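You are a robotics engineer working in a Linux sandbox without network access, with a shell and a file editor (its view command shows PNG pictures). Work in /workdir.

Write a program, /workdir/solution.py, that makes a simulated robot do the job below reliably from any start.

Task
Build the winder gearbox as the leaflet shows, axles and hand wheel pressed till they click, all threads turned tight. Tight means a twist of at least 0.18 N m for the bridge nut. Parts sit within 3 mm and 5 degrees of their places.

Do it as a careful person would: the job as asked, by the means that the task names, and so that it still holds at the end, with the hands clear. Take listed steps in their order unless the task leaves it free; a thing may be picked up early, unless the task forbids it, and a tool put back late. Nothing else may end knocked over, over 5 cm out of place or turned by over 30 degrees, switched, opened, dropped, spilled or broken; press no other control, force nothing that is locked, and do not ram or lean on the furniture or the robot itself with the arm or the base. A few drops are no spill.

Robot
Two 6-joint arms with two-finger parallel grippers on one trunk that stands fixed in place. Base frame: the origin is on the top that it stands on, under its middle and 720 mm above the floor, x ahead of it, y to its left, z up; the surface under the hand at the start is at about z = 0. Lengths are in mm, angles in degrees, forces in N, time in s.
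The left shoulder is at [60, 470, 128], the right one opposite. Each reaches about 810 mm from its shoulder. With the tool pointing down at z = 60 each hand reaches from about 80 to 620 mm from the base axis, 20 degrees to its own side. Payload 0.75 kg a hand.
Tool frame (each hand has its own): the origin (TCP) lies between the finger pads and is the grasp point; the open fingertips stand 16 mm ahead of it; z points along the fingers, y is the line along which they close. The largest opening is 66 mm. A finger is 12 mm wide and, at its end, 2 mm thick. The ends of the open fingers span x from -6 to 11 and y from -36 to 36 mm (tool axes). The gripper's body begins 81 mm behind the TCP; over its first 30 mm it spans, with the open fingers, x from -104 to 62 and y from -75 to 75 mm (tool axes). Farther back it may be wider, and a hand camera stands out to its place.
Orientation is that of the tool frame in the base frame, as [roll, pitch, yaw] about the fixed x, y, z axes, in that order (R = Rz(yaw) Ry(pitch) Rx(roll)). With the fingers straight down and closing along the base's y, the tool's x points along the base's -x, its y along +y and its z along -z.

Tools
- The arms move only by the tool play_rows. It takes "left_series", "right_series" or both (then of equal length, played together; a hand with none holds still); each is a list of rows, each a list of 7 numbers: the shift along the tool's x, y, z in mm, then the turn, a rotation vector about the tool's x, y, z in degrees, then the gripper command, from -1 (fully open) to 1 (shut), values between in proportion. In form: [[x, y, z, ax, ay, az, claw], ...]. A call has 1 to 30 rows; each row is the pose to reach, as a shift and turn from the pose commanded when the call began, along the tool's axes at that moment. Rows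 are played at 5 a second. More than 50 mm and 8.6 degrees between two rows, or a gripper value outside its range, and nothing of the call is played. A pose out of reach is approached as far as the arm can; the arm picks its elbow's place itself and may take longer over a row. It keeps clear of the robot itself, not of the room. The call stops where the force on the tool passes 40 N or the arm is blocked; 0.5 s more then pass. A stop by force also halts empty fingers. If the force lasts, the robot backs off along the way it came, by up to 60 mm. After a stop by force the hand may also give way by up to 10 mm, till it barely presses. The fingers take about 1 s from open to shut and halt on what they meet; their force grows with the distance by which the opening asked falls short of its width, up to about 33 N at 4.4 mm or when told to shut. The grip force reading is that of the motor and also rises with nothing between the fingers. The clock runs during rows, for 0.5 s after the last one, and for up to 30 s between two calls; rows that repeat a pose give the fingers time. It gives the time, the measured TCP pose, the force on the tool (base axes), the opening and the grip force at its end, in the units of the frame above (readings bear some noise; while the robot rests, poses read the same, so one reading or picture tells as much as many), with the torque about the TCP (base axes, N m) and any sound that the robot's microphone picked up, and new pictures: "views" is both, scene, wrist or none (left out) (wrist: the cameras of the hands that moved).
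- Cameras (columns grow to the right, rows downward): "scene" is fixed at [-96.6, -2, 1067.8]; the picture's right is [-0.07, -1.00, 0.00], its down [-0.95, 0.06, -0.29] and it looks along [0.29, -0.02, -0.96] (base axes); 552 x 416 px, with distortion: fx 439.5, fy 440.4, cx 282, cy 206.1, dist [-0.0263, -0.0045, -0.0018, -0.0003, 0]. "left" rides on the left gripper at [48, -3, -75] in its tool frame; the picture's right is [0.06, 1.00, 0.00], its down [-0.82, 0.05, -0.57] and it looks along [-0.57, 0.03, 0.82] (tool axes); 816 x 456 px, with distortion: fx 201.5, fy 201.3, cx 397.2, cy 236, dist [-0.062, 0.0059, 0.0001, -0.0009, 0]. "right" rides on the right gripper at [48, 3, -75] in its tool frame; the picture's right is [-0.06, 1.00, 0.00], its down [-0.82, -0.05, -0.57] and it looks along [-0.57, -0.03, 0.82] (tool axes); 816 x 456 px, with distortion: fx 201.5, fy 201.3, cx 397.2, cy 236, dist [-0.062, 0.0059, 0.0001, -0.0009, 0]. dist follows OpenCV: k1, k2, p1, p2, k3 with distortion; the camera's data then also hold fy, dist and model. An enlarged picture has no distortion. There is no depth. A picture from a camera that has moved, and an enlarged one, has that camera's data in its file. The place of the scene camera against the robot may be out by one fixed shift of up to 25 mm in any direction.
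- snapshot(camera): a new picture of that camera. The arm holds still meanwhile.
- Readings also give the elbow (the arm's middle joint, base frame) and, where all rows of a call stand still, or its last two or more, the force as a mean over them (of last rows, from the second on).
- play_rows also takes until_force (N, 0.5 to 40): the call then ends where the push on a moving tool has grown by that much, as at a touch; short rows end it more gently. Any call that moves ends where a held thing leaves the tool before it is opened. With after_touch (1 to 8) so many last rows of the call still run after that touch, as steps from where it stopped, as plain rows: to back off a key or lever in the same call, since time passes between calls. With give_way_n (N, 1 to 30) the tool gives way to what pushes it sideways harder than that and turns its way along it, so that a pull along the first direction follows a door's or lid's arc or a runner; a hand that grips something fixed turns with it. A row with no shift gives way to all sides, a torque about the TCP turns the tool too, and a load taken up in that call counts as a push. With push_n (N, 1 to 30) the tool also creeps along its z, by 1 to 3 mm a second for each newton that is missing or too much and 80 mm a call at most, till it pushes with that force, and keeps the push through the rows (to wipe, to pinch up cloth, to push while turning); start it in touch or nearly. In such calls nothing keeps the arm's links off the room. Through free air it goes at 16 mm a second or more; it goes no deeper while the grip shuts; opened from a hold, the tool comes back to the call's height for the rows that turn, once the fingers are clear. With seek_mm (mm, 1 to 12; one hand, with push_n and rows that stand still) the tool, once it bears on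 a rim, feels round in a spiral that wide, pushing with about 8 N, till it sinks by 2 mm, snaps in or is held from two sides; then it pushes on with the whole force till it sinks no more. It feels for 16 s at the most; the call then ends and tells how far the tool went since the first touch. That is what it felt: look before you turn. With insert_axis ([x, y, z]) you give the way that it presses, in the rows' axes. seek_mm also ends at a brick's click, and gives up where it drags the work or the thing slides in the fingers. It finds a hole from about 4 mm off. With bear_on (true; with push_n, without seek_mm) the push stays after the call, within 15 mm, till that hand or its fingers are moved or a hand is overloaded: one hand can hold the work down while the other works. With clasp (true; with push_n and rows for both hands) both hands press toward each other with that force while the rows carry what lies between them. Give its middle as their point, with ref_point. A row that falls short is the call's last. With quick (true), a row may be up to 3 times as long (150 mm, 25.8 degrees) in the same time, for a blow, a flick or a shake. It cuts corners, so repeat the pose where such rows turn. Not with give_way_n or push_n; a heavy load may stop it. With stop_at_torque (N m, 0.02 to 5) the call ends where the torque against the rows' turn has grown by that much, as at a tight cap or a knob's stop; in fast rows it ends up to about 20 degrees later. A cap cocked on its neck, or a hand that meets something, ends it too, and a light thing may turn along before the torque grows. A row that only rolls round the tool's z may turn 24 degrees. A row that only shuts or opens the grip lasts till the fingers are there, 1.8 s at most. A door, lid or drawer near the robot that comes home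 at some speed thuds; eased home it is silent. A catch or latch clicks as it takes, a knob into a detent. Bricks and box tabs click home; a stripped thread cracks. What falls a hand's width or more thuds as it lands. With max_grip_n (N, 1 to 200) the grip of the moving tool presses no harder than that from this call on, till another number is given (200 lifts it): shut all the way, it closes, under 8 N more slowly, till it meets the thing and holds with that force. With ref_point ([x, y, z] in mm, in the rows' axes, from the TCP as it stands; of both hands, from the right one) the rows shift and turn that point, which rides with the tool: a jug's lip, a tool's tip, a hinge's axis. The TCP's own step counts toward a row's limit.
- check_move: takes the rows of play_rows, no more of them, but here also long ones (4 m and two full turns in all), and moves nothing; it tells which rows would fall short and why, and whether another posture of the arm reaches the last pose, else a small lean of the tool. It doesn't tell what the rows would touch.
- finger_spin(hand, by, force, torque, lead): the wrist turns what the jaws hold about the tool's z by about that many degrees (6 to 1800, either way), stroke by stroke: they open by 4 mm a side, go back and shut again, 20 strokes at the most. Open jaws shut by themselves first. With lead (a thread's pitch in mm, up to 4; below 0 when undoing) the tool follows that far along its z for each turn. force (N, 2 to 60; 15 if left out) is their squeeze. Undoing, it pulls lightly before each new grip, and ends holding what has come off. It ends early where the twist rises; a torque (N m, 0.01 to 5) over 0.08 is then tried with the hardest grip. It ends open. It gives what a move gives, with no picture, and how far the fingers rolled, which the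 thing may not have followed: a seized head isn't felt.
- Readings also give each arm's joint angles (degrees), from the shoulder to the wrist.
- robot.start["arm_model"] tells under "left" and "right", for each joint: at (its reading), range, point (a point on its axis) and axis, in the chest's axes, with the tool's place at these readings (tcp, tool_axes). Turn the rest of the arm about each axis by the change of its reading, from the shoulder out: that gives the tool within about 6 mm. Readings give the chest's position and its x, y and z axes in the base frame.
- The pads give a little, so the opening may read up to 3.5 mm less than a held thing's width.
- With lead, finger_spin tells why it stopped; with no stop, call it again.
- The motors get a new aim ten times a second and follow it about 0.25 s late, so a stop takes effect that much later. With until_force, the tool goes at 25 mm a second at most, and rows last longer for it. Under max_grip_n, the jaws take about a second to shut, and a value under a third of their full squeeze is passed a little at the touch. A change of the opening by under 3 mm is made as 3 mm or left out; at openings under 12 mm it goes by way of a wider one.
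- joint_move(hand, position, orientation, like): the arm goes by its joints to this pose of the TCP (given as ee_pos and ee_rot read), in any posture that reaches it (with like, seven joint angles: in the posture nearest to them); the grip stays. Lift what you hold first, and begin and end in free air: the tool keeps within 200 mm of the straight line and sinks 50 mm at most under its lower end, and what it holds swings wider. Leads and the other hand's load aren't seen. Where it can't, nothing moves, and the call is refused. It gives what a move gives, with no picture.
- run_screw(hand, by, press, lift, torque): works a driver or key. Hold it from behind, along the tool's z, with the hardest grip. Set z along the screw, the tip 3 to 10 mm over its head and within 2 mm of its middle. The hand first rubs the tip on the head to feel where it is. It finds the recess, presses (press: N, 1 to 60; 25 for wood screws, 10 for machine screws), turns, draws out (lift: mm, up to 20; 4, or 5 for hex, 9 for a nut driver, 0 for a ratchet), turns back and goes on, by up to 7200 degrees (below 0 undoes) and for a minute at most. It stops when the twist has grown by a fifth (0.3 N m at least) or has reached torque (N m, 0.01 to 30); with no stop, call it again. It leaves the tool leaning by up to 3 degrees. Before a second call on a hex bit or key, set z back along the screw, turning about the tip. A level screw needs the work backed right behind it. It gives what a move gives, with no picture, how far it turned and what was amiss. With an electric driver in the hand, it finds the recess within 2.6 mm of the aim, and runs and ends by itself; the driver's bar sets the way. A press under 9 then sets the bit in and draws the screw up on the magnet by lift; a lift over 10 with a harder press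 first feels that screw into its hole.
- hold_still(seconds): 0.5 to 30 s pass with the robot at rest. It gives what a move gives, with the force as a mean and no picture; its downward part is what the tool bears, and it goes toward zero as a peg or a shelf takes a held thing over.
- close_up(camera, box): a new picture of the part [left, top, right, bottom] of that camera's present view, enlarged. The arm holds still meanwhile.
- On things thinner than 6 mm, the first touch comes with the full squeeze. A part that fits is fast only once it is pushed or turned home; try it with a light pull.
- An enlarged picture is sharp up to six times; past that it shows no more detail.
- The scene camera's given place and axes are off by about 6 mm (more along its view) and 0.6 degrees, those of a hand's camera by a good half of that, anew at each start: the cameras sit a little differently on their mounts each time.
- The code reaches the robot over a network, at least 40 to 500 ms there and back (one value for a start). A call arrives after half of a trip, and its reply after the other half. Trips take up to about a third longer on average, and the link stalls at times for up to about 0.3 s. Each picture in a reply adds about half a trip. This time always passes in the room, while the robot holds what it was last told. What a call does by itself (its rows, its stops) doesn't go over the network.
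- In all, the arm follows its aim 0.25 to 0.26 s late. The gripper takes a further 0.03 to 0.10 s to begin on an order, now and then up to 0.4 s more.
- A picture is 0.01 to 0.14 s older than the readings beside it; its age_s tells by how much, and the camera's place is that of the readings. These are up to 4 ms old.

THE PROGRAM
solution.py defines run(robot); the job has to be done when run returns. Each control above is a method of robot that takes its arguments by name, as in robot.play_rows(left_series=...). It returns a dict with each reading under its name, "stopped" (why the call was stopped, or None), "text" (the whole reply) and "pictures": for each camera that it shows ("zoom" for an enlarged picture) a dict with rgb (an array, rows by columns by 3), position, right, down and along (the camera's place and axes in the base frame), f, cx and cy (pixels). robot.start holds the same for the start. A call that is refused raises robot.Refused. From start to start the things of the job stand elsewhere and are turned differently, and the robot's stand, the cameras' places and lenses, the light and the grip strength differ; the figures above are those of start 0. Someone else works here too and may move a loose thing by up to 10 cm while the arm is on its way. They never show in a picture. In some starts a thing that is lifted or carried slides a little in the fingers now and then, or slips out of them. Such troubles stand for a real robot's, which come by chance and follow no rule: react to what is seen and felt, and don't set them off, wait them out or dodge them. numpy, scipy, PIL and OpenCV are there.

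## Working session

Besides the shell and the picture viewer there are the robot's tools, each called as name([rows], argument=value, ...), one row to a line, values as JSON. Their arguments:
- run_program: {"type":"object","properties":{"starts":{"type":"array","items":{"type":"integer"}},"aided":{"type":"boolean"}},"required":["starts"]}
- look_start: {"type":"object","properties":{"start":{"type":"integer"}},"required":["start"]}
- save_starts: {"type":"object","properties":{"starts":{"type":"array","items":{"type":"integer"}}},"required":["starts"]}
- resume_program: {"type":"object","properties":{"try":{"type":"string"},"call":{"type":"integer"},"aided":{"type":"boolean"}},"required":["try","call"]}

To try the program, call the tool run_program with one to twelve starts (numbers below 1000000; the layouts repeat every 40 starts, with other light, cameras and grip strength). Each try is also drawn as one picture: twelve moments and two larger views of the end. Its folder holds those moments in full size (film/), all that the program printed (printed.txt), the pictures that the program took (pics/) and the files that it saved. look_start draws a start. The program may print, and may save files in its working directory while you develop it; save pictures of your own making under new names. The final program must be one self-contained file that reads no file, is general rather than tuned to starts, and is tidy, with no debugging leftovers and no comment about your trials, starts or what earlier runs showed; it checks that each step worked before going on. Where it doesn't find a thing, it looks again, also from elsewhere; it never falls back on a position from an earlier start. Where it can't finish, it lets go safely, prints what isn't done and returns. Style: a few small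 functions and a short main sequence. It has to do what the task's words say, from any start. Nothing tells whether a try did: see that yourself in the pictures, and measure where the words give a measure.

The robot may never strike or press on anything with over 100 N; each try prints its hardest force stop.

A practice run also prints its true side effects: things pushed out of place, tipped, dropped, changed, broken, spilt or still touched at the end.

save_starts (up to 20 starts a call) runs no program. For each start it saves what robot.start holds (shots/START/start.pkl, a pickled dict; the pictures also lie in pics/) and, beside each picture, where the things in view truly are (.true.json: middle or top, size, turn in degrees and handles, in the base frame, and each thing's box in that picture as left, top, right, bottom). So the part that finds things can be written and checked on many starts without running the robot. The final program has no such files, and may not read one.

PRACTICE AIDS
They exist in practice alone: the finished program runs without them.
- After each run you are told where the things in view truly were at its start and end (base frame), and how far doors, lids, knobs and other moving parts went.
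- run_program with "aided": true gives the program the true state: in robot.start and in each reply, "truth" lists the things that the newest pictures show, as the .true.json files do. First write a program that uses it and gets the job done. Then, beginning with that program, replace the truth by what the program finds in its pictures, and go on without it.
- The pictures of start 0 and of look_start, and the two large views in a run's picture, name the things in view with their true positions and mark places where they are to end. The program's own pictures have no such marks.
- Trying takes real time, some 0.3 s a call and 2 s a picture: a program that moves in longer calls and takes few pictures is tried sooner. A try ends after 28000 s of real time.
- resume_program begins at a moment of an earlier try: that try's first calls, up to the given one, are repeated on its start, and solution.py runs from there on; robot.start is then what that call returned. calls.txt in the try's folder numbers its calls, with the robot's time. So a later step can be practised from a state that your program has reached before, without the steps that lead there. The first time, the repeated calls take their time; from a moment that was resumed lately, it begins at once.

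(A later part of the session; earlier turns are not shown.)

```bash
cd /workdir && cat src/e_cal.py src/f_plan.py src/g_find.py
```

```text
# ---------------------------------------------------------------- calibration

Sight = namedtuple("Sight", "arm q view points uv normal")


def adjust(arms, bed, sights):
    """Fits both arms' faults and the bed's place to what was seen of the bed."""
    doubt, yaw = np.tile([1.8] * 6 + [0.4] * 3 + [0.25] * 3, 2), heading(bed.T[:3, 0])

    def misfit(x):
        B, off = pose((*x[24:26], 0), (0, 0, x[26])), []
        for s in sights:
            camera = s.arm.tool(s.q, x[:12] if s.arm is arms[0] else x[12:24]) @ s.arm.mount
            off.append(((s.view.pixels(carry(B, s.points), camera) - s.uv) * s.normal).sum(1))
        return np.r_[np.concatenate(off), 0.6 * x[:24] / doubt, 0.1 * (x[26] - yaw)]

    count = sum(len(s.uv) for s in sights)
    x = np.r_[arms[0].fault, arms[1].fault, bed.T[:2, 3], yaw]
    x = least_squares(misfit, x, loss=lambda z: lenient(z, count), f_scale=max(0.3, 40 / count), max_nfev=25).x
    arms[0].fault, arms[1].fault, bed.at = x[:12], x[12:24], pose((*x[24:26], 0), (0, 0, x[26]))
    for s in sights:
        s.view.fingers.at = s.arm.tool(s.q, s.arm.fault)
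        s.view.T = s.view.fingers.at @ s.arm.mount


def find_rings(view):
    """The middles of the bed's teal and blue rings, as far as they show, by their x on the bed."""
    inner, ring, outer = (np.exp(-(norm(square(26), axis=2) - radius) ** 2 / 4) for radius in (11, 15.5, 20))
    cells, colours = view.plan(BED_TOP)
    scores = np.minimum(*(resemblance(colours @ (-1, 0.5, 0.5), ring - beside) for beside in (inner, outer)))
    found, rim = {}, circle(15.5, 0)[:, :3]
    for score, place in peaks(cells, scores, 3):
        on, within = np.log(view.sample(view.pixels(np.array([place + rim, place + 0.65 * rim]))))
        red, green, blue = np.median(np.nan_to_num(on - within), axis=0)
        if score > 0.55 and blue - red > 0.2:
            found.setdefault(2 * PITCH * (1 if blue - green > 0.3 * (blue - red) else -1), place)
    P('rings', list(found))
    return found


def find_bed(bench):
    """Places the bed roughly, by its two rings."""
    rings = {}
    for view in bench.tour():
        rings.update(find_rings(view))
        if len(rings) == 2:
            teal, blue = (rings[x] for x in sorted(rings))
            bench.bed.at = pose((teal + blue) / 2 * [1, 1, 0], (0, 0, heading(blue - teal)))
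            return
    raise Trouble("the bed is not to be seen")


def calibrate(bench):
    """Looks at the bed from many postures to learn where the hands truly are."""
    bed, sights = bench.bed, []
    for arm in bench.arms:
        arm.fault = np.zeros(12)
    find_bed(bench)
    for arm in bench.arms:
        bench.make_way(arm)
        for back, height, roll, lean in ((70, 200, 0, 0), (40, 150, 70, 0), (40, 150, -70, 0), (160, 130, 0, 25),
                                         (0, 210, 140 * arm.side, 0)):
            away = (bed.place - SHOULDER * [1, arm.side, 0]) * [1, 1, 0]
            place = bed.place - unit(away) * max(back, norm(away) - 500) + UP * height
            place[0] = min(place[0], 330)
            arm.travel(downward(place, heading(away) + 180 + roll, lean), rest=4)
            if not arm.fingers_seen:
                arm.find_fingers()
            view = arm.look(bed.cage(25))
            rings = find_rings(view)
            if rings:
                points, seen = np.repeat([[(x, 0, BED_TOP) for x in rings], list(rings.values())], 2, axis=1)
                scale = norm(seen[0] - view.T[:3, 3]) / view.f[0]
                sights.append(Sight(arm, arm.q, view, points, view.pixels(seen), np.tile(np.eye(2), (len(rings), 1)) * scale))
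                adjust(bench.arms, bed, sights)
    for reach in (2.5, 1.5, 1.0, 0.7) if sights else ():
        for i, s in enumerate(sights):
            edges = s.view.outline([bed], bench.things)
            sights[i] = Sight(*s[:3], carry(inv(bed.T), edges[:, :3]), *trace(s.view, edges, reach))
        adjust(bench.arms, bed, sights)
    P('calibrated', np.array([support(s.view, [bed]) for s in sights]), bench.arms[0].fault[:6], bench.arms[1].fault[:6], untwist(bed.T))
    if any(sum(s.arm is arm and support(s.view, [bed]) > 0.3 for s in sights) < 3 for arm in bench.arms):
        raise Trouble("the hands' pictures of the bed do not agree")
    bench.calibrated = True


# ---------------------------------------------------------------- room for the hand

Grip = namedtuple("Grip", "height width")
GRIPS = {"axle": Grip(27, 6), "short spacer": Grip(4, 13), "medium spacer": Grip(10, 13),
         "long spacer": Grip(18, 13), "pillar": Grip(36, 13), "input gear": Grip(52, 14),
         "double gear": Grip(11.5, 27), "output gear": Grip(13, 30.6), "bridge": Grip(1, 30),
         "nut": Grip(6.5, 26), "hand wheel": Grip(7, 42)}
CLEAR = 95.0  # whatever is carried this high passes over everything
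HAND_BOXES = np.array([[(-35, -75, -111), (30, 75, -81)], [(-120, -25, -140), (-60, 25, -88)],
                       [(30, -25, -110), (62, 25, -68)], [(-45, -40, -240), (45, 40, -111)]], float)
HAND_CORNERS = np.array([np.where((i & 1, i & 2, i & 4), *box) for box in HAND_BOXES for i in range(8)])
STANDS = (0, 40, 270, 300), (0, 24, 57, 300)  # heights, and how far the stands at the back lean away there
TRUNK = np.vstack([circle(45, z) for z in (20, 60, 100, 130)] + [circle(22, z, -z / 4) for z in range(80, 400, 20)]
                  + [circle(radius, z) + np.r_[SHOULDER * [1, side, 0], 0, 0, 0] for side in (1, -1)
                     for radius, z in ((110, 10), (110, 50), (110, 88), (85, 88), (55, 130), (55, 180))])[:, :3]


def hand_at(point, yaw, lean=0):
    """The tool's pose with the fingertips at this point."""
    return downward(point, yaw, lean) @ pose(-TIP)


def strain(T, side):
    """How awkward this pose is for an arm; infinite out of reach."""
    span = norm(wrist_of(T, side))
    if span > 592:
        return np.inf
    q = joints_for(T, side)
    if abs(q[5]) > 160 or abs(q[0]) > 150 or not 15 < q[4] < 122:
        return np.inf
    return (q[5] / 110) ** 2 + (max(0, span - 555) / 25) ** 2


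def clearance(T, opening, points, backdrop):
    """How near the hand comes to these points and to the leaning backdrop on its way down to T."""
    p = carry(inv(T), points - UP * np.arange(0, 60, 12)[:, None, None])
    boxes = [np.maximum(low - p, p - high).max(-1).min() for low, high in HAND_BOXES]
    x, _, z = carry(T, HAND_CORNERS).T
    return min(Fingers(opening).gap(p).min(), *boxes, (backdrop + np.interp(z, *STANDS) - x).min())


def stance(bench, arm, foot, grip, lean, yaws, part):
    """The cost and yaw of the best way for this arm to take this grip on what stands at `foot`."""
    if norm(foot - SHOULDER * [1, arm.side, 0]) > 570 + 4 * abs(lean):
        return np.inf, 0
    points = np.vstack([TRUNK] + [carry(thing.T, thing.shape.rims[::3, :3]) for thing in bench.others(part)
                                  if norm((thing.place - foot)[:2]) > 5 and not isinstance(thing.shape, Plate)])
    points = np.vstack([points[norm((points - foot)[:, :2], axis=1) < 260], -999 * UP])
    options = [(np.inf, 0)]
    for yaw in yaws:
        low, high = (hand_at((*foot[:2], z + grip.height), yaw, lean) for z in (foot[2], CLEAR))
        cost = max(strain(low, arm.side), strain(high, arm.side))
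        if cost < min(options)[0]:
            room = clearance(low, grip.width + 12, points, bench.backdrop + 20 * (part.name == "bridge"))
            options.append((cost + max(0, 14 - room) ** 2 / 20 + 30 * (room < 0), yaw))
    return min(options)


ALL_ROUND = range(0, 360, 15)
Move = namedtuple("Move", "cost arm lean pick_yaw place_yaw goal")


def best_move(bench, part, start, goal, leans):
    """The handiest way for one arm to bring a part from one pose to another."""
    best, ways = Move(np.inf, *[None] * 5), [(ALL_ROUND, ALL_ROUND)]
    if part.name == "bridge":
        ways = [[[heading(T[:3, 0]) + flip] for T in (start, goal)] for flip in (0, 180)]
    for lean, arm, yaws in product(leans, bench.arms, ways):
        cost, chosen = abs(lean) / 6, []
        for T, choice in zip((start, goal), yaws):
            if cost < best.cost:
                extra, yaw = stance(bench, arm, T[:3, 3], GRIPS[part.name], lean, choice, part)
                cost, chosen = cost + extra, chosen + [yaw]
        if cost < best.cost:
            best = Move(cost, arm, lean, *chosen, goal)
    return best


LEANS = 0, 8, -8, 16, -16, 24, -24


def stops(bench, part):
    """Where a part may be set down on its way: an axle in a free hole, anything else on the bare table."""
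    if part.name == "axle":
        holes = [bench.bed.T @ shift(i * PITCH, 0, AXLE_FOOT) for i in range(-2, 3)]
        return [T for T in holes if all(norm(T[:3, 3] - thing.place) > 5 for thing in bench.things)]
    spots = np.array(list(product(range(95, 320, 20), range(-300, 301, 25), [2])), float)
    room = np.min([thing.gap(spots + UP * thing.place[2]) for thing in bench.others(part) + bench.rests], axis=0)
    spots = sorted(spots[room > part.shape.half[0] + 16], key=lambda spot: norm(abs(spot) - SHOULDER * [1, -1, 0]))
    return [shift(x, y, 0) for x, y, _ in spots[:40]]


def next_move(bench, part, goal, straight):
    """The move to the goal, or to a stop on the way there if two moves are handier than one."""
    last_leans = [0] if part.name == "nut" else LEANS
    best = best_move(bench, part, part.T, goal, last_leans)
    least = best.cost - {"hand wheel": 1, "bridge": 99}.get(part.name, 3)
    for stop in stops(bench, part) if least > 0 and not (straight and least < np.inf) else ():
        second = best_move(bench, part, stop, goal, last_leans[:2])
        if second.cost < least and norm((stop - goal)[:3, 3]) > 5:
            first = best_move(bench, part, part.T, stop, LEANS)
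            if first.cost + second.cost < least:
                best, least = first, first.cost + second.cost
    if best.cost == np.inf:
        raise Trouble(f"the {part.name} is out of reach")
    return best


# ---------------------------------------------------------------- finding things

WHITE, TEAL = (1, 1, 1), (0.35, 0.61, 0.61)
PAINTS = {"rack": (0.73, 0.6, 0.45), "bridge": (0.78, 0.2, 0.22), "double gear": (1.03, 0.54, 0.32),
          "output gear": (0.34, 0.47, 0.83), "hand wheel": TEAL, "input gear": TEAL, "pillar": (0.7, 0.57, 0.27),
          "nut": (0.25, 0.25, 0.25), "long spacer": WHITE, "medium spacer": WHITE, "short spacer": WHITE}


def best_guess(bench, view, part, moves, turns=(0,), blur=0.5):
    """Which of these shifts and turns of a part, with what rides on it, the picture bears out best: (score, pose)."""
    family, options = bench.family(part), []
    screens = [thing for thing in bench.things if thing not in family and norm(thing.place - part.place) < 200]
    for turn in turns:
        guess = [Thing(thing.name, part.T @ spin(2, turn) @ inv(part.T) @ thing.T) for thing in family]
        scores = match(view, view.outline(guess, screens * (part is not bench.bed)), moves, blur)
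        options.append((scores.max(), pose(moves[scores.argmax()]) @ part.T @ spin(2, turn)))
    return max(options, key=first)


def painted(view, name, T):
    """How well the colour on top of what stands at T suits this part, up to 1."""
    colours = view.sample(view.pixels(carry(T, SHAPES[name].patch))[None])[0]
    off = np.log(np.median(np.nan_to_num(colours, nan=1), axis=0) / view.white / PAINTS[name])
    return np.exp(-off.var() / 0.2 ** 2 - off.mean() ** 2 / 1.3 ** 2)


def sightings(view, name):
    """Where something of this part's outline and colour shows in the picture, as (score, pose, view)."""
    shape, paint, found = SHAPES[name], np.log(PAINTS[name]), []
    cells, colours = view.plan(shape.face + REST_TOP * (name == "bridge"))
    field = colours @ unit(paint - paint.mean() + 0.001)
    around = square(shape.half[0] + 8)
    bore = norm(around, axis=2) < 2.9
    for yaw in range(0, 180, 20) if isinstance(shape, Plate) else [0]:
        gap = shape.gap(carry(spin(2, -yaw), around + UP * (shape.face - 0.1)))
        outside = (gap > 0) * (gap < 3 + shape.half[1] / 4) * (10 * bore + (name != "nut"))
        for score, place in peaks(cells, resemblance(field, (gap < 0) - outside), 24 if name == "nut" else 8):
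            T = pose(place - UP * shape.face, (0, 0, yaw))
            found.append((score * painted(view, name, T), T, view))
    return found


def refine(bench, views, view, part):
    """Fits a roughly placed part to a picture; a plate, whose holes repeat, also along its length and end for end."""
    if isinstance(part.shape, Plate):
        part.T = best_guess(bench, view, part, grid(24, 2), np.arange(-12, 13, 3), 1.2)[1]
        view = max(views, key=lambda view: len(view.outline([part])) - norm(view.T[:3, 3] - part.place) / 10)
    part.T = best_guess(bench, view, part, grid(5, 0.8), part.shape.turns)[1]
    if isinstance(part.shape, Plate):
        moves = np.array(list(product(np.arange(-80, 80, 0.8), (-0.8, 0, 0.8), [0]))) @ part.T[:3, :3].T
        part.T = best_guess(bench, view, part, moves, (0, 180))[1]


def candidates(bench, views, part):
    """Poses that the part may have, the likeliest first, with how well all the pictures bear them out."""
    plate, tried, options = isinstance(part.shape, Plate), [], []
    for score, T, view in sorted((s for view in views for s in sightings(view, part.name)), key=first, reverse=True):
        if score < 0.2 or len(tried) == (4 if plate else 16):
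            break
        if all(norm(T[:3, 3] - place) > 4 + 20 * plate for place in tried) and bench.is_free(T[:3, 3]):
            tried.append(T[:3, 3])
            part.T = T
            refine(bench, views, view, part)
            scores = [best_guess(bench, view, part, grid(4, 0.8))[0] * painted(view, part.name, part.T)
                      for view in views if not view.hides(carry(part.T, part.shape.patch), []).any()]
            options.append((sum(scores) / (len(scores) + 1), part.T))
            part.T = NOWHERE
    return sorted(options, key=first, reverse=True)


def find_bed_again(bench, views):
    """Looks for the bed farther off if no picture shows it in its place."""
    bed, before = bench.bed, bench.bed.T
    if max(best_guess(bench, view, bed, grid(8, 1))[0] for view in views) < 0.3:
        view = max(views, key=lambda view: len(view.outline([bed])))
        bed.T = best_guess(bench, view, bed, grid(112, 4), np.arange(-45, 46, 3), 2.5)[1]
        score, T = best_guess(bench, view, bed, grid(6, 0.8), np.arange(-2, 2.1, 0.5))
        bed.T = T if score > 0.3 else before


def survey(bench):
    """Finds the bed and all that stands loose on the table; what is in doubt gets a close look."""
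    views, parts = list(bench.tour()), [thing for thing in bench.things if thing.name in PAINTS and thing.base is None]
    find_bed_again(bench, views)
    if any(map(bench.held, bench.arms)):
        return
    rack, along = bench.rack, bench.rack.T[:3, 0]
    for part in parts:
        part.lose()
    for name in PAINTS:
        missing = [part for part in parts if part.name == name]
        for support, T in candidates(bench, views, missing[0]) if missing else ():
            if missing and support > 0.1 and bench.is_free(T[:3, 3]):
                missing[0].T = T
                P('found', name, support, T[:3, 3], heading(T[:3, 0]))
                if support > 0.22 and "spacer" not in name or name in GRIPS and confirm(bench, missing[0]):
                    missing.pop(0)
                else:
                    missing[0].T = NOWHERE
    if rack.T[:3, 0] @ along < 0:
        rack.T = rack.T @ spin(2, 180)
    bench.rests += [Thing("rest", part.T @ shift(0, 0, -REST_TOP)) for part in parts if part.name == "bridge"]
    bench.backdrop = max(bench.backdrop, *(part.place[0] + 38 for part in parts))


def confirm(bench, part):
    """Looks at a part from close by and from two sides, which shows whether it has the right height."""
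    move, rays, top = best_move(bench, part, part.T, part.T, LEANS), [], part.place[2] + part.shape.height
    if move.cost == np.inf:
        return False
    arm, inward = move.arm, np.array([250, 300 * move.arm.side, 0]) - part.place
    hover(bench, move, part)
    for aside in (0, 90 * np.sign(inward @ arm.T[:3, 1])):
        if aside:
            arm.glide(pose(unit(inward) * 20) @ arm.T @ shift(0, aside, 0), step=25, rest=4)
        if not locate(bench, arm, part, 12):
            return False
        rays.append((carry(arm.T, arm.mount[:3, 3]), part.place + UP * part.shape.height))
    (eye, seen), (other_eye, other_seen) = rays
    along = np.linalg.lstsq(np.c_[seen - eye, other_eye - other_seen], other_eye - eye, rcond=None)[0][0]
    meeting = eye + along * (seen - eye)
    P('confirm', meeting - UP * top)
    part.T = pose(meeting - UP * part.shape.height - part.place) @ part.T
    return abs(meeting[2] - top) < 4.5


def locate(bench, arm, part, reach):
    """Looks for a part within `reach` of where it should stand; returns whether it is there."""
    view = arm.look(part.cage(reach + 3))
    guess = Thing(part.name, best_guess(bench, view, part, grid(reach, 0.8), part.shape.turns)[1])
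    edges = view.outline([guess], bench.others(part))
    T, share = fit(view, guess.T, edges, np.array([3, 3, 1, 0.3, 0.3, 3]), (1, 0.6, 0.4))
    if share > 0.25:
        part.T = pose(T[:3, 3], (0, 0, heading(T[:3, 0])))
    return share > 0.25


def support(view, things, screens=()):
    """How well the picture bears out that these things stand where they are thought to, up to 1."""
    return match(view, view.outline(things, screens), np.zeros((1, 3)), 0.4)[0]


def see_bed(bench, view):
    """Finds the bed afresh in this picture."""
    bed, options = bench.bed, []
    before = bed.T
    for reach in (0, 12):
        bed.T = best_guess(bench, view, bed, grid(reach, 1))[1]
        edges = view.outline(bench.family(bed), bench.things)
        bed.T = fit(view, bed.T, edges, np.array([2, 2, 0.5, 0.1, 0.1, 0.5]), (2.5, 1.5, 1, 0.6, 0.4))[0]
        options.append((support(view, bench.family(bed), bench.things), bed.T))
        bed.T = before
        if options[0][0] > 0.7:
            break
    score, T = max(options, key=first)
    P('  bed', score)
    if score < 0.3:
        raise Trouble("the bed is not where it was")
    bed.T = T


def see_held(view, part):
    """Checks how the part sits in the fingers, between which it may have slid, tipped or turned.

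    A shift along the line of sight hardly shows in the picture, so it takes the strongest evidence."""
    hand, options = part.base.T, []
    before = part.at
    moves = np.array(list(product(np.arange(-7, 7.1, 0.5), [0], range(-9, 10)))) @ hand[:3, :3].T
    costs = norm(moves, axis=1) / 33 + (moves @ unit(part.place - view.T[:3, 3]) / 12) ** 2
    costs *= 1 if part.name in ("axle", "nut", "short spacer") else 0.25
    for tilt, turn in product(range(-15, 16, 3), part.shape.turns if part.shape.toothed else [0]):
        tipped = hand @ pose(TIP, (0, tilt, 0)) @ pose(-TIP) @ part.at @ spin(2, turn)
        scores = match(view, view.outline([Thing(part.name, tipped)]), moves, 0.4) - costs
        options.append((scores.max() - abs(tilt) / 50, pose(moves[scores.argmax()]) @ tipped))
    score, T = max(options, key=first)
    part.T = fit(view, T, view.outline([Thing(part.name, T)]), np.array([0.5, 0.5, 0.2, 0.3, 0.3, 3]), (0.8, 0.6, 0.4))[0]
    P('held', support(view, [part]), score, untwist(part.at @ inv(before))[3:], (part.at - before)[:3, 3])
    mark(view, view.outline([part]), 'held')


def see_top(bench, view, part):
    """Finds the top of a standing axle, which leans till it has clicked: (score, how far off its place)."""
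    edges, moves = view.outline([part], bench.others(part)), grid(8, 0.4)
    edges = edges[edges[:, 2] > part.place[2] + part.shape.height - 8]
    return max(zip(match(view, edges, moves, 0.4) - norm(moves, axis=1) / 100, moves), key=first)


def see_seated(bench, arm, part):
    """Checks that the part just let go stands on its seat, and notes how its teeth stand."""
    view = arm.look(part.cage(30))
    see_bed(bench, view)
    score, T = best_guess(bench, view, part, grid(1 + 1.5 * part.shape.toothed, 0.5), part.shape.turns, 0.4)
    if part.name == "axle":
        score = arm.snapped + see_top(bench, view, part)[0]
    P('seated', score)
    if score < 0.25:
        part.lose()
        raise Trouble(f"the {part.name} is not on its seat")
    if part.shape.toothed:
        edges = view.outline([Thing(part.name, T)], bench.others(part))
        T = fit(view, T, edges, np.array([1, 1, 0.5, 0.5, 0.5, 5]), (1, 0.6, 0.4))[0]
        part.T = pose(part.place, (0, 0, heading(T[:3, 0])))
```

```bash
cd /workdir && cat src/dev.py src/x_exp.py && tail -30 solution.py
```

```text
import pickle, os, time, traceback
np.set_printoptions(suppress=True, linewidth=200, precision=2)
LOG = []; OUT = []; BASE = [0]
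class Rec:
    def __init__(s, robot): s.r = robot; s.start = robot.start; s.Refused = robot.Refused; s.last = robot.start; LOG.append(('start', {}, robot.start))
    def __getattr__(s, n):
        def f(**k):
            try: r = getattr(s.r, n)(**k)
            except Exception as e: P('REFUSED', n, str(e)[:200]); raise
            LOG.append((n, k, r))
            if 'left_ee_pos' in r: s.last = r
            if r.get('stopped'): P('STOP', r['stopped'][:200])
            for l in r['text'].split('\n'):
                if l.startswith('heard'): P(l)
            return r
        return f
def N(): return len(LOG) - 1 + BASE[0]
def P(*a): OUT.append('[%d] ' % N() + ' '.join(('%.2f' % x if isinstance(x, (float, np.floating)) else str(x)) for x in a))
VIEWS = []
def save():
    for n, k, r in LOG: r.pop('pictures', None) if n != 'start' else None
    pickle.dump(LOG, open('log.pkl', 'wb')); open('out.txt', 'w').write('\n'.join(OUT) + '\n'); pickle.dump(VIEWS, open('views.pkl', 'wb'))
def mark(v, pts, name, im=None, col=(0, 0, 255)):
    if im is None: im = (255 * ((v.rgb[..., ::-1] - 8) / 255) ** 0.7).astype(np.uint8).copy()
    for u in v.pixels(pts[:, :3]): cv2.circle(im, (int(u[0] * 8), int(u[1] * 8)), 7, col, -1, cv2.LINE_AA, 3)
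    cv2.imwrite('m%03d_%s.jpg' % (N(), name), im); return im
def say(A, tag):
    r = A.robot.last; extra = [l for l in r['text'].split('\n') if not l.startswith(('left_', 'right_', 'chest', 'time', 'left joints', 'right joints', 'stops so', 'stopped'))]
    P(tag, 't', r['time'], 'at', A.T[:3, 3], 'F', A.reading('ft_force'), 'M', A.reading('moment'), 'w', A.width, '|', (r['stopped'] or '')[:110], extra or '')
def tip(tag, f):
    P(tag, untwist(inv(f.bench.bed.T @ f.seat) @ f.part.T)[:5], 'F', f.arm.reading('ft_force'), 'w', f.arm.width)
def dump(bench):
    idx = lambda b: None if b is None else ('arm', b.side) if isinstance(b, Arm) else bench.things.index(b)
    return dict(arms=[{n: np.copy(getattr(a, n)) if n in ('fault', 'mount') else getattr(a, n) for n in a.__dict__ if n not in ('robot', 'readings')} for a in bench.arms],
                things=[(t.name, t.at.copy(), idx(t.base), {k: v for k, v in ((k, tuple(v) if isinstance(v, tuple) else v) for k, v in t.__dict__.items()) if k not in ('name', 'at', 'base', 'shape')}) for t in bench.things],
                other={k: tuple(v) if isinstance(v, tuple) else [t.at for t in v] if k == 'rests' else v for k, v in bench.__dict__.items() if k not in ('arms', 'bed', 'rack', 'things')})
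def checkpoint(bench, tag=''):
    pickle.dump(dump(bench), open('s%03d.pkl' % N(), 'wb')); P('=====', tag, 't', bench.arms[0].readings['time']); open('out.txt', 'w').write('\n'.join(OUT) + '\n')
def restore(bench, st):
    arms = bench.arms
    for a, d in zip(arms, st['arms']):
        if 'snaps' in d: d['clicks'] = d.pop('snaps') - d.get('pops', 0)
        a.__dict__.update(d)
    things = [Thing(n, at) for n, at, *_ in st['things']]
    for t, (_, _, b, extra) in zip(things, st['things']):
        t.base = None if b is None else things[b] if isinstance(b, int) else arms[b[1] < 0]; t.__dict__.update(extra); t.step = t.step and Step(*t.step)
    bench.bed, bench.rack = things[:2]; bench.things = things; bench.__dict__.update(st['other']); bench.rests = [Thing('rest', T) for T in bench.rests]; bench.last = Step(*st['other'].get('last', LEAFLET[0])); return bench
BENCH = [None]
def begin(robot, run=None, call=0):
    rb = Rec(robot); BASE[0] = call; bench = BENCH[0] = Bench(rb)
    if run: restore(bench, pickle.load(open(f'/workdir/runs/{run}/s{call:03d}.pkl', 'rb')))
    return rb, bench.arms, bench
_fit, _look = fit, Arm.look
def fit(view, T, edges, *a):
    F, share = _fit(view, T, edges, *a); import sys; who = sys._getframe(1).f_code.co_name
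    if who != 'fitted': P('  fit', who, len(edges), share, untwist(inv(T) @ F)[[0, 1, 2, 5]])
    if len(edges) and who != 'fitted': mark(view, moved(F @ inv(T), edges), who)
    return F, share
def look(self, points=None):
    v = _look(self, points); import sys
    VIEWS.append(dict(n=N(), who=sys._getframe(1).f_code.co_name, side=self.side, T=v.T, tool=self.T, q=self.q, width=self.width, f=v.f, centre=v.centre, state=dump(BENCH[0]) if BENCH[0] else None, truth=LOG[-1][2].get('truth'))); return v
Arm.look = look
def guarded(f):
    def run(robot):
        try: f(robot)
        except Exception: P(traceback.format_exc()[-900:])
        finally:
            if BENCH[0]: checkpoint(BENCH[0], 'end')
            save()
    return run
GL=[]; _glide=Arm.glide
def glide(self, T, step=10, rest=2, **o):
    q0=self.q; c0=self.command; goal=self.aim(T)
    try: _glide(self, T, step, rest, **o)
    finally: GL.append(dict(n=N(), side=self.side, q0=q0, c0=c0, goal=goal, c=self.command, q=self.q, step=step, rest=rest, F=self.reading('ft_force'))); pickle.dump(GL, open('gl.pkl','wb'))
Arm.glide=glide
LIMIT = 7
def snap(bench, arm, part, m=25, tag='done'):
    v = arm.look(part.cage(m)); mark(v, v.outline([part], bench.things), tag); return v
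def truths(*names):
    for t in LOG[-1][2].get('truth') or []:
        if any(n in t['name'] for n in names): P('   truth', t['name'], t['centre'], t['size'], 'yaw', t['yaw'], 'tilt', t['tilt'], t.get('foot_top_z'))
    return run
GL=[]; _glide=Arm.glide
def glide(self, T, step=10, rest=2, **o):
    q0=self.q; c0=self.command; goal=self.aim(T)
    try: _glide(self, T, step, rest, **o)
    finally: GL.append(dict(n=N(), side=self.side, q0=q0, c0=c0, goal=goal, c=self.command, q=self.q, step=step, rest=rest, F=self.reading('ft_force'))); pickle.dump(GL, open('gl.pkl','wb'))
Arm.glide=glide
LIMIT = 7
def snap(bench, arm, part, m=25, tag='done'):
    v = arm.look(part.cage(m)); mark(v, v.outline([part], bench.things), tag); return v
def truths(*names):
    for t in LOG[-1][2].get('truth') or []:
        if any(n in t['name'] for n in names): P('   truth', t['name'], t['centre'], t['size'], 'yaw', t['yaw'], 'tilt', t['tilt'], t.get('foot_top_z'))
def cycles(bench, n, most=28):
    wheel = next(t for t in bench.things if t.name == 'hand wheel')
    arm = min(bench.arms, key=lambda a: norm(a.T[:3, 3] - wheel.place)); pops = arm.pops
    _click = Arm.click
    Arm.click = lambda self, point, m: _click(self, point, min(m, most))
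    for i in range(n):
        press(bench, wheel)
        if arm.pops > pops: break
    P('CYCLES', i + 1, 'popped' if arm.pops > pops else 'ok')
@guarded
def run(robot):
    rb, arms, bench = begin(robot, '052_start11', 738)
    build(bench) if 0 else install(bench, LEAFLET[-1])
    checkpoint(bench, 'wheel')
    press(bench, next(t for t in bench.things if t.name == 'hand wheel'))
    if bench.unclicked(): return
    cycles(bench, 8)
```

resume_program(try="052_start11", call=738)

```text
start 11: the program ran to its end; ended at 1922 s after 58 calls; force stops 0; side effects: none; picture: runs/056_start11/film.png
truly, at the start (base frame, mm): gearbox bed middle [259.0, 16.0, 39.0], turned -95.0 degrees; short spacer middle [131.0, 115.0, 4.0], turned 46.0 degrees; medium spacer middle [124.0, 254.0, 9.0], turned -97.0 degrees; long spacer middle [166.0, 318.0, 13.0], turned -7.0 degrees; input gear middle [272.0, -182.0, 34.0], turned 105.0 degrees; double gear middle [193.0, -171.0, 9.0], turned -115.0 degrees; double gear middle [292.0, -497.0, 9.0], turned 39.0 degrees; double gear middle [98.0, -216.0, 9.0], turned -129.0 degrees; output gear middle [368.0, -351.0, 10.0], turned -104.0 degrees; pillar middle [224.0, 257.0, 24.0], turned -29.0 degrees; pillar middle [176.0, 257.0, 24.0], turned 68.0 degrees; gearbox bridge middle [355.0, -43.0, 15.0], turned -97.0 degrees; gear axle middle [348.0, 328.0, 38.0], turned -71.0 degrees; gear axle middle [360.0, 292.0, 38.0], turned -71.0 degrees; gear axle middle [373.0, 256.0, 38.0], turned -71.0 degrees; gear axle middle [385.0, 220.0, 38.0], turned -71.0 degrees
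truly, at the end (base frame, mm): gearbox bed middle [259.0, 14.0, 39.0], turned -95.0 degrees; input gear middle [265.0, 87.0, 50.0], turned 116.0 degrees; double gear middle [262.0, 51.0, 25.0], turned -95.0 degrees; double gear middle [256.0, -22.0, 42.0], turned 101.0 degrees; double gear middle [259.0, 14.0, 33.0], turned -126.0 degrees; output gear middle [253.0, -58.0, 53.0], turned -132.0 degrees; pillar middle [249.0, -100.0, 40.0], turned -44.0 degrees; pillar middle [269.0, 128.0, 40.0], turned 61.0 degrees; gearbox bridge middle [259.0, 15.0, 67.0], turned -95.0 degrees; gear axle middle [262.0, 50.0, 38.0], turned 18.0 degrees; bridge nut middle [249.0, -100.0, 77.0], turned -28.0 degrees; bridge nut middle [269.0, 129.0, 77.0], turned -171.0 degrees; hand wheel middle [265.0, 87.0, 83.0], turned -134.0 degrees; bridge rest middle [355.0, -43.0, 6.0], turned -97.0 degrees; axle holder middle [376.0, 254.0, 12.0], turned -72.0 degrees; leaflet middle [539.0, 75.0, 133.0], turned -90.0 degrees
```

```bash
cd /workdir && cat runs/056_start11/out.txt | cut -c1-220 | tail -80
```

```text
[738] move hand wheel [ 234.89 -277.54    0.  ] 0.00 right (0, 225, 255) False
[741]   fit locate 208 0.97 [-0.36  0.14 -0.44 -0.  ]
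[743]   fit locate 209 0.88 [-0.29 -0.19 -0.14 -0.  ]
[745] gripped 39.60 [ 0.04 -0.83  6.77]
[750]   fit see_held 196 0.82 [ 0.13  0.01 -0.02  0.01]
[750] held 0.88 0.86 [-0.02 -0.   -0.01] [ 0.4  -0.09  0.02]
[755] move hand wheel [175.   0.   0.] 0.00 left (0, 105, 120) True
[759]   fit locate 209 0.97 [ 0.08  0.14 -0.28 -0.  ]
[761]   fit locate 208 0.95 [-0.15  0.31  0.31 -0.01]
[763] gripped 40.50 [0.14 0.62 5.98]
[765] ===== held t 1868.20
[768]   fit see_held 203 0.75 [ 0.12  0.04 -0.03  0.01]
[768] held 0.80 0.79 [ 0.02  0.   -0.01] [0.07 0.1  0.03]
[768]   fit see_bed 215 0.78 [0.06 0.04 0.11 0.12]
[768]   bed 0.89
[770]   fit see_held 202 0.76 [-0.01 -0.01 -0.02  0.  ]
[770] held 0.79 0.79 [ 0.02  0.   -0.  ] [-0.01 -0.01  0.02]
[770]   fit see_bed 203 0.78 [-0.07  0.21  0.15 -0.04]
[770]   bed 0.90
[771]   centre [ 0.17 -0.46]
[772]   centre [-0.06 -0.7 ]
[773]   centre [-0.01 -0.62]
[774]   centre [-0.05  1.63]
[775]   centre [-0.31  0.17]
[776]   centre [-0.22  0.12]
[776] drop [ 0.17 -0.19 11.11 -0.37  0.04] F [1.6, -1.8, -0.4] w 40.50
[781]   fit see_bed 596 0.70 [-0.3  -0.66 -0.01  0.04]
[781]   bed 0.87
[781] seated 0.92
[781] ===== wheel t 1893.40
[781] press hand wheel -72.70 left 120
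[783]   fit see_bed 452 0.77 [0.02 0.4  0.12 0.07]
[783]   bed 0.89
[783] leaning [0. 0. 0.]
[785]   centre [-0.15 -0.59]
[786]   centre [0.04 0.53]
[788]   bear 3.49 [-0.03  0.11 -0.04  0.1   0.04 -0.06] [-3.0, 6.7, 2.1] [-0.16, 0.05, -0.07] [ 2.58 -3.79  0.92]
[789]   bear 5.91 [-0.01  0.03 -0.05 -0.    0.02 -0.01] [-0.5, 2.3, 7.2] [-0.05, -0.06, -0.04] [ 2.58 -3.99  0.92]
[790]   bear 9.08 [-0.02  0.01 -0.01 -0.    0.   -0.02] [-0.4, 0.4, 11.8] [0.09, 0.02, 0.01] [ 2.48 -4.09  0.92]
[791]   bear 12.50 [ 0.01  0.09 -0.12 -0.    0.13  0.01] [-1.0, 3.4, 13.8] [0.03, 0.2, -0.01] [ 2.56 -4.17  0.81]
[792]   bear 15.05 [ 0.03  0.01  0.01  0.   -0.12  0.03] [0.6, -0.2, 18.6] [0.14, 0.11, 0.0] [ 2.99 -4.39  0.72]
[793]   bear 18.46 [ 0.01 -0.02  0.02  0.   -0.01  0.01] [0.5, -0.6, 22.1] [0.02, 0.21, 0.0] [ 2.99 -4.29  0.72]
[794] heard: snap
[794]   bear 22.11 [-0.02  0.14 -0.04 -0.    0.1  -0.01] [-3.0, 6.1, 21.2] [-0.14, -0.02, 0.04] [ 2.75 -4.15 -0.21]
[794] click True 22.11 [-3.0, 6.1, 21.2] [ 2.75 -4.15 -0.21]
[794] pushed [-0.95  0.31  0.43]
[795] heard: pop
[795]   ease [-0.01 -0.69 -0.18  0.1   0.37 -0.02] [0.7, -0.7, -5.5] [ 3.02 -3.96  6.04]
[796] ===== end t 1921.90
```

```bash
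cd /workdir && cat tmp/t58.py; python3 tmp/t58.py 056_start11 738 782 796 left; ls tmp | tr '\n' ' '
```

```text
exec(open('/workdir/tmp/off.py').read())
run,base,a,b,nm=sys.argv[1],int(sys.argv[2]),int(sys.argv[3]),int(sys.argv[4]),sys.argv[5]; side=1 if nm=='left' else -1
L=pickle.load(open(f'/workdir/runs/{run}/log.pkl','rb'))
np.set_printoptions(precision=2,formatter={'float':lambda x:'%6.2f'%x})
q0=None
for n in range(a,b+1):
    c,k,r=L[n-base]
    if c!='play_rows': continue
    q=joints_for(ee(r,nm),side); J=np.array(r[nm+'_joint angles'])
    row=np.array(k[nm+'_series'][-1][:6])
    if q0 is not None:
        cmd=joints_for(tool_at(q0,side)@twist(row),side)-q0
        print(n,len(k[nm+'_series']),'dcmd',cmd,'dq',q-q0,'dJ',(J-J0)[[0,1,3,4,5,6]],'%.1f'%(r['time']-t0))
    q0,J0,t0=q,J,r['time']
print(q0,norm(wrist_of(tool_at(q0,side),side)))
784 4 dcmd [ -0.33   1.38   2.43  -0.15  -2.76  -0.34] dq [ -0.15   0.28   2.08  -0.08  -2.56  -0.23] dJ [  0.20   0.30   2.10   0.10  -2.60   0.30] 3.1
785 6 dcmd [  0.28   0.70   1.94   0.11  -2.62   0.46] dq [ -0.01   0.52   2.16   0.03  -2.79  -0.03] dJ [  0.00   0.50   2.10   0.00  -2.70   0.00] 2.4
786 2 dcmd [  0.07  -0.84  -0.35   0.01  -0.25  -0.00] dq [ -0.03   0.00   0.03   0.01  -0.34   0.06] dJ [  0.00   0.00   0.10   0.00  -0.30  -0.10] 1.5
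787 8 dcmd [ -0.03   1.10   0.05   0.09  -0.07  -0.15] dq [ -0.01   0.50  -0.05   0.10   0.05  -0.04] dJ [  0.00   0.60  -0.10  -0.10   0.00   0.10] 2.5
788 3 dcmd [ -0.01   0.40   0.22   0.09   0.06  -0.04] dq [ -0.03   0.11  -0.04   0.10   0.04  -0.06] dJ [  0.00   0.10   0.00  -0.10   0.00   0.00] 1.7
789 3 dcmd [  0.00   0.35   0.18  -0.01   0.01  -0.00] dq [ -0.01   0.03  -0.05  -0.00   0.02  -0.01] dJ [  0.00   0.00   0.00   0.00   0.00   0.00] 1.6
790 3 dcmd [  0.00   0.35   0.23  -0.02   0.01  -0.00] dq [ -0.02   0.01  -0.01  -0.00   0.00  -0.02] dJ [  0.00   0.00   0.00   0.00   0.00   0.00] 1.7
791 3 dcmd [  0.00   0.35   0.25  -0.02   0.02  -0.00] dq [  0.01   0.09  -0.12  -0.00   0.13   0.01] dJ [  0.00   0.10  -0.20   0.00   0.10   0.00] 1.7
792 3 dcmd [  0.00   0.35   0.18  -0.01   0.00  -0.00] dq [  0.03   0.01   0.01   0.00  -0.12   0.03] dJ [  0.00   0.00   0.00   0.00   0.00   0.00] 1.6
793 3 dcmd [  0.00   0.35   0.24   0.01   0.02   0.00] dq [  0.01  -0.02   0.02   0.00  -0.01   0.01] dJ [  0.00   0.00   0.00   0.00   0.00   0.00] 1.5
794 3 dcmd [  0.00   0.35   0.26  -0.01   0.02  -0.00] dq [ -0.02   0.14  -0.04  -0.00   0.10  -0.01] dJ [  0.00   0.10   0.00   0.00   0.10   0.00] 1.8
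795 8 dcmd [ -0.05  -4.39  -1.73   0.18  -0.02  -0.06] dq [ -0.01  -0.69  -0.18   0.10   0.37  -0.02] dJ [  0.00  -0.60  -0.20  -0.10   0.30   0.00] 2.6
796 1 dcmd [ -0.01  -0.42  -2.66   0.09   3.17   0.04] dq [  0.05  -0.52  -2.30  -0.03   2.72   0.07] dJ [  0.00  -0.60  -2.30   0.00   2.80   0.00] 1.2
[-61.68  17.31  86.06   2.58  76.06  -1.01] 481.5431521012912
a.png allt.pkl b.png base.py base2.py bedfit.py brief.py c11.jpg c13.jpg c16.jpg c20.jpg c22.jpg c25.jpg c27.jpg c30.jpg c35.jpg c37.jpg c40.jpg c42.jpg c45.jpg c5.jpg c7.jpg c9.jpg cal.pkl cal.py cal_006_start0.pkl cal_006_start2.pkl cal_006_start26.pkl cal_009_start21.pkl cal_010_start0.pkl cmd.py e1.py e2.py e3.py e4.py e5.py e6.py e7.py ed.py ex.py full.sh h2_121.png h2_351.png h2_390.png h4_110.png h4_200.png h4_268.png h5_178.png h5_205.png h5_78.png h8_438.png h8_531.png h8_78.png heldset.pkl last.sh lib.py lint.py m0.png m1.png m2.png m3.png mk.sh mont.py o0 o1 off.py p2.py p2_402.png p2_430.png p2_487.png p2_528.png p3.py p5_131.png p5_478.png p5_589.png p5_625.png p5_759.png p5_96.png p6_389.png p6_515.png p7_296.png p7_330.png p7_506.png p7_708.png p8_455.png p8_511.png p8_585.png peck.txt press.sh pressset.pkl probe.py q744.png q747.png q749.png q761.png recal.pkl ringset.pkl sight.pkl stat.py sv.py t1.py t10.py t11.py t12.py t13.py t14.py t15.py t16.py t17.py t18.py t19.py t2.py t20.out t20.py t3.py t30.py t31.py t32.py t33.py t34.py t35.py t36.py t37.py t38.py t4.py t40.py t41.py t42.py t43.py t44.py t5.py t50.py t51.py t52.py t53.py t54.py t55.py t56.py t57.py t58.py t59.out t59.py t6.py t60.py t61.py t62.py t63.py t64.py t65.py t7.py t70.py t71.py t72.py t73.py t74.py t75.py t76.py t77.py t78.py t79.py t8.py t80.py t81.py t82.py t83.py t9.py t90.py t91.py t92.py t93.py t94.py tile.py wheel.sh x_wheel.py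 
```

```bash
cd /workdir && grep -h -B6 "ease " runs/05[0-6]*/out.txt | grep -E "click|ease|pop" | cut -c1-150 | tail -90
```

```text
[812]   ease [ 0.02 -1.24  0.01  0.35 -0.16 -0.04] [1.7, 5.5, -1.5] [0.08 6.95 7.05]
[828] click False 28.97 [-2.4, -3.9, 33.6] [ 2.99  6.88 -0.4 ]
[829]   ease [-0.   -1.18  0.12  0.02 -0.35 -0.01] [1.5, 1.6, -4.0] [3.58 8.05 6.1 ]
[847] click False 27.85 [-0.7, -2.8, 32.0] [ 0.31 -1.26 -0.48]
[848]   ease [ 0.05 -1.26  0.06 -0.13  0.01  0.12] [1.6, 4.9, -2.8] [ 0.78 -0.55  6.67]
[861] click False 27.19 [-0.8, -1.8, 29.1] [-0.67 -0.45 -0.37]
[862] heard: pop
[862]   ease [ 0.01 -0.98 -0.05  0.17  0.23  0.04] [0.8, 3.3, -4.6] [-1.15  0.08  5.76]
[871] click True 10.29 [0.4, -2.8, 12.6] [ 1.15  2.57 -0.46]
[872]   ease [ 0.05 -0.99 -0.03  0.21 -0.27 -0.05] [0.5, 2.8, -4.5] [0.8  4.95 5.72]
[894] click False 28.76 [0.1, -1.2, 31.4] [ 0.21  2.71 -0.65]
[895]   ease [ 0.04 -1.07  0.04 -0.08 -0.21  0.07] [0.6, 4.8, -3.7] [0.5  4.26 5.86]
[912] click False 28.61 [0.2, -0.7, 32.5] [-0.11 -1.41 -0.58]
[913] heard: pop
[913]   ease [-0.   -1.17  0.19  0.35  0.23 -0.04] [0.7, 4.3, -2.9] [-1.39 -2.2   6.04]
[927] click True 8.84 [-0.1, -3.4, 10.1] [-0.66  1.23 -0.65]
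[928]   ease [-0.04 -0.93  0.    0.55  0.05 -0.08] [-0.5, 1.4, -5.3] [-2.2   2.09  5.36]
[238]   ease [ 0.01 -0.72 -0.18 -0.25  0.42  0.04] [4.0, 7.2, -3.8] [-1.51 -0.75 -1.9 ]
[250] click True 10.98 [-4.5, -9.2, 12.2] [ 2.06  1.34 -0.13]
[251]   ease [ 0.03 -0.74  0.02 -0.07 -0.08  0.14] [2.2, 6.8, -3.1] [2.47 2.15 6.37]
[356] click True 7.59 [-3.0, 7.3, 11.0] [ 1.73 -1.95 -0.34]
[357]   ease [ 0.04 -0.62 -0.1  -0.21  0.11  0.21] [-0.4, -1.0, -4.7] [ 1.67 -2.83  5.1 ]
[415] click True 8.36 [-4.5, -6.9, 10.1] [ 0.93  0.99 -0.02]
[416]   ease [-0.01 -0.65 -0.06  0.06 -0.   -0.02] [0.6, 0.5, -5.3] [1.21 1.89 5.67]
[444] click True 9.30 [-4.2, -8.6, 11.6] [0.69 0.58 0.02]
[445]   ease [-0.01 -0.47 -0.13 -0.15  0.2  -0.19] [-0.1, 1.5, -5.5] [1.38 0.57 4.87]
[508] click True 8.67 [-3.7, 6.2, 11.3] [ 1.38 -0.51 -0.36]
[509]   ease [-0.07 -0.81  0.06  0.11  0.16  0.  ] [0.0, -2.5, -4.7] [ 1.17 -0.51  5.81]
[244] click True 11.08 [2.6, -4.7, 15.4] [-0.43  0.92 -0.8 ]
[245]   ease [ 0.01 -1.25  0.16  0.06 -0.   -0.01] [8.3, -14.2, -1.1] [0.01 0.66 9.3 ]
[290] click True 12.88 [-0.9, -2.4, 15.3] [ 0.73  2.81 -1.45]
[291]   ease [ 0.02 -0.65 -0.02 -0.05 -0.12  0.03] [1.2, 2.7, -4.1] [1.25 3.93 4.34]
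[328] click True 11.13 [-2.7, -6.3, 12.5] [ 0.74  0.2  -0.83]
[329]   ease [-0.01 -0.76 -0.26 -0.16  0.12  0.05] [4.2, 10.6, -2.2] [2.01 1.44 6.54]
[411] click False 28.24 [-3.4, 8.1, 29.8] [ 1.01  0.22 -0.46]
[412]   ease [ 0.   -0.98  0.25  0.21 -0.08  0.05] [3.4, -5.9, -3.2] [1.67 0.66 6.33]
[427] click False 26.59 [3.7, -4.8, 32.2] [ 0.36  2.88 -0.61]
[428] heard: pop
[428]   ease [-0.12 -0.62  0.07  0.2   0.56 -0.04] [1.7, -3.2, -4.1] [-0.68  4.45  4.47]
[441] click True 11.61 [-0.5, 3.3, 13.2] [ 0.74  2.13 -0.71]
[442]   ease [-0.08 -1.04  0.08  0.14  0.16 -0.01] [5.1, -10.6, -0.8] [0.56 2.08 7.89]
[464] click False 26.40 [4.1, 9.2, 33.9] [-0.05  1.38 -1.72]
[465]   ease [-0.03 -0.31 -0.15 -0.02  0.25  0.09] [-0.2, 0.5, -5.1] [0.28 1.34 1.73]
[478] click True 9.64 [2.0, 4.9, 15.2] [ 0.42 -2.6  -0.87]
[479]   ease [ 0.06 -0.62 -0.16 -0.22  0.79 -0.03] [0.9, 1.9, -4.6] [ 0.07 -4.13  4.98]
[503] click False 27.47 [-1.5, -5.6, 29.2] [-0.3   2.27 -1.41]
[504] heard: pop
[504]   ease [ 0.02 -0.94  0.    0.05  0.23  0.12] [3.8, 8.5, -3.2] [-0.61  2.48  6.19]
[518] click True 10.88 [-3.8, -7.2, 12.4] [ 2.3  3.5 -0.9]
[519]   ease [ 0.04 -0.75 -0.08 -0.07 -0.27  0.04] [1.9, 3.8, -3.3] [3.16 5.5  5.6 ]
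[550] click True 13.04 [-0.9, -0.5, 14.0] [-1.16  3.08 -0.56]
[551]   ease [-0.01 -1.03  0.03 -0.07  0.4   0.01] [8.2, -14.3, 0.1] [-1.71  3.55  8.24]
[588] click True 11.15 [-0.7, -3.9, 11.4] [ 1.58  1.56 -0.97]
[589]   ease [ 0.05 -0.59 -0.38 -0.26  0.28  0.04] [4.0, 10.2, -1.8] [2.58 2.63 6.09]
[604] click False 26.87 [-1.7, -2.5, 29.0] [-0.85  2.05 -1.19]
[605]   ease [-0.04 -1.16  0.19  0.08 -0.41 -0.4 ] [5.3, 10.4, -0.9] [-0.13  3.54  7.21]
[622] click True 9.08 [-0.8, 3.2, 11.5] [ 0.38  2.78 -0.38]
[623] heard: pop
[623]   ease [-0.04 -1.03 -0.    0.13  0.54  0.05] [4.7, -9.5, -1.4] [0.08 3.81 8.61]
[634] click True 13.73 [-2.0, 5.7, 13.5] [-0.41  2.17 -0.81]
[635]   ease [-0.03 -0.95  0.12  0.05 -0.08  0.46] [5.7, -10.2, -1.6] [-0.18  1.57  6.78]
[666] click True 10.83 [-3.1, -5.8, 12.2] [ 1.31  1.21 -0.76]
[667]   ease [-0.01 -0.69 -0.07 -0.16 -0.04  0.05] [1.6, 3.6, -4.4] [2.35 2.02 5.15]
[285] click True 6.56 [-3.4, -6.8, 7.0] [-1.49  0.75 -0.69]
[286]   ease [-0.08 -0.77 -0.04  0.23  0.53 -0.03] [1.5, 1.1, -5.6] [-2.24  0.05  5.6 ]
[313] click True 4.09 [0.3, -0.6, 7.7] [ 0.39  1.62 -0.55]
[314]   ease [-0.07 -0.92 -0.05  0.09  0.28 -0.1 ] [0.9, 1.0, -4.0] [0.63 1.62 6.48]
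[342] click True 10.02 [-3.6, -3.0, 10.0] [ 3.18  3.28 -0.37]
[343]   ease [-0.   -1.3  -0.16 -0.14 -0.24  0.35] [4.2, 6.2, -1.8] [5.49 5.34 9.34]
[394] click True 4.13 [-4.3, -6.7, 3.5] [ 0.33 -1.14 -0.82]
[395]   ease [-0.06 -0.91 -0.1  -0.06  0.31 -0.15] [3.1, 5.4, -3.9] [ 1.09 -1.34  7.42]
[432] click True 10.32 [-3.1, -4.6, 9.4] [ 1.14  0.25 -0.71]
[433]   ease [-0.01 -0.93 -0.11 -0.02  0.13  0.2 ] [2.4, 3.1, -4.9] [1.79 1.01 7.15]
[464] click True 8.28 [0.1, 0.4, 9.5] [ 1.15  2.19 -0.91]
[465]   ease [-0.03 -1.01 -0.25  0.08 -0.14  0.04] [3.4, 5.1, -2.6] [2.86 4.59 7.77]
[498] click True 8.09 [1.3, 0.1, 10.0] [-0.63  0.17 -0.8 ]
[499]   ease [-0.04 -0.98 -0.11  0.04  0.27  0.15] [1.9, 1.8, -4.4] [-0.16  0.49  6.33]
[276] click True 6.86 [-1.5, 4.6, 9.8] [ 1.52 -3.59 -0.67]
[277]   ease [-0.01 -0.69 -0.07  0.07 -0.25 -0.03] [0.1, -2.6, -5.3] [ 2.48 -5.33  5.22]
[317] click True 6.31 [2.1, 3.9, 11.3] [-0.25 -0.01 -0.37]
[318]   ease [ 0.04 -0.53 -0.17  0.04  0.5   0.01] [1.3, 3.3, -4.2] [-0.98 -0.4   5.29]
[349] click True 4.47 [-0.1, -5.5, 6.0] [ 0.01  3.43 -0.24]
[350]   ease [ 0.01 -0.65  0.01  0.17 -0.16  0.07] [1.3, 3.2, -5.5] [-0.24  4.85  5.24]
[416] click True 5.67 [-1.7, 3.6, 8.5] [-0.45 -0.19 -0.38]
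[417]   ease [-0.01 -0.89 -0.16  0.11  0.26 -0.04] [0.7, -3.4, -3.4] [ 0.16 -0.76  7.02]
[498] click True 4.96 [-4.6, 11.7, 6.3] [ 0.99 -3.19 -0.25]
[499]   ease [-0.03 -0.69 -0.2   0.09 -0.21 -0.06] [1.6, -1.8, -4.0] [ 2.07 -5.45  6.32]
[794] click True 22.11 [-3.0, 6.1, 21.2] [ 2.75 -4.15 -0.21]
[795] heard: pop
[795]   ease [-0.01 -0.69 -0.18  0.1   0.37 -0.02] [0.7, -0.7, -5.5] [ 3.02 -3.96  6.04]
```

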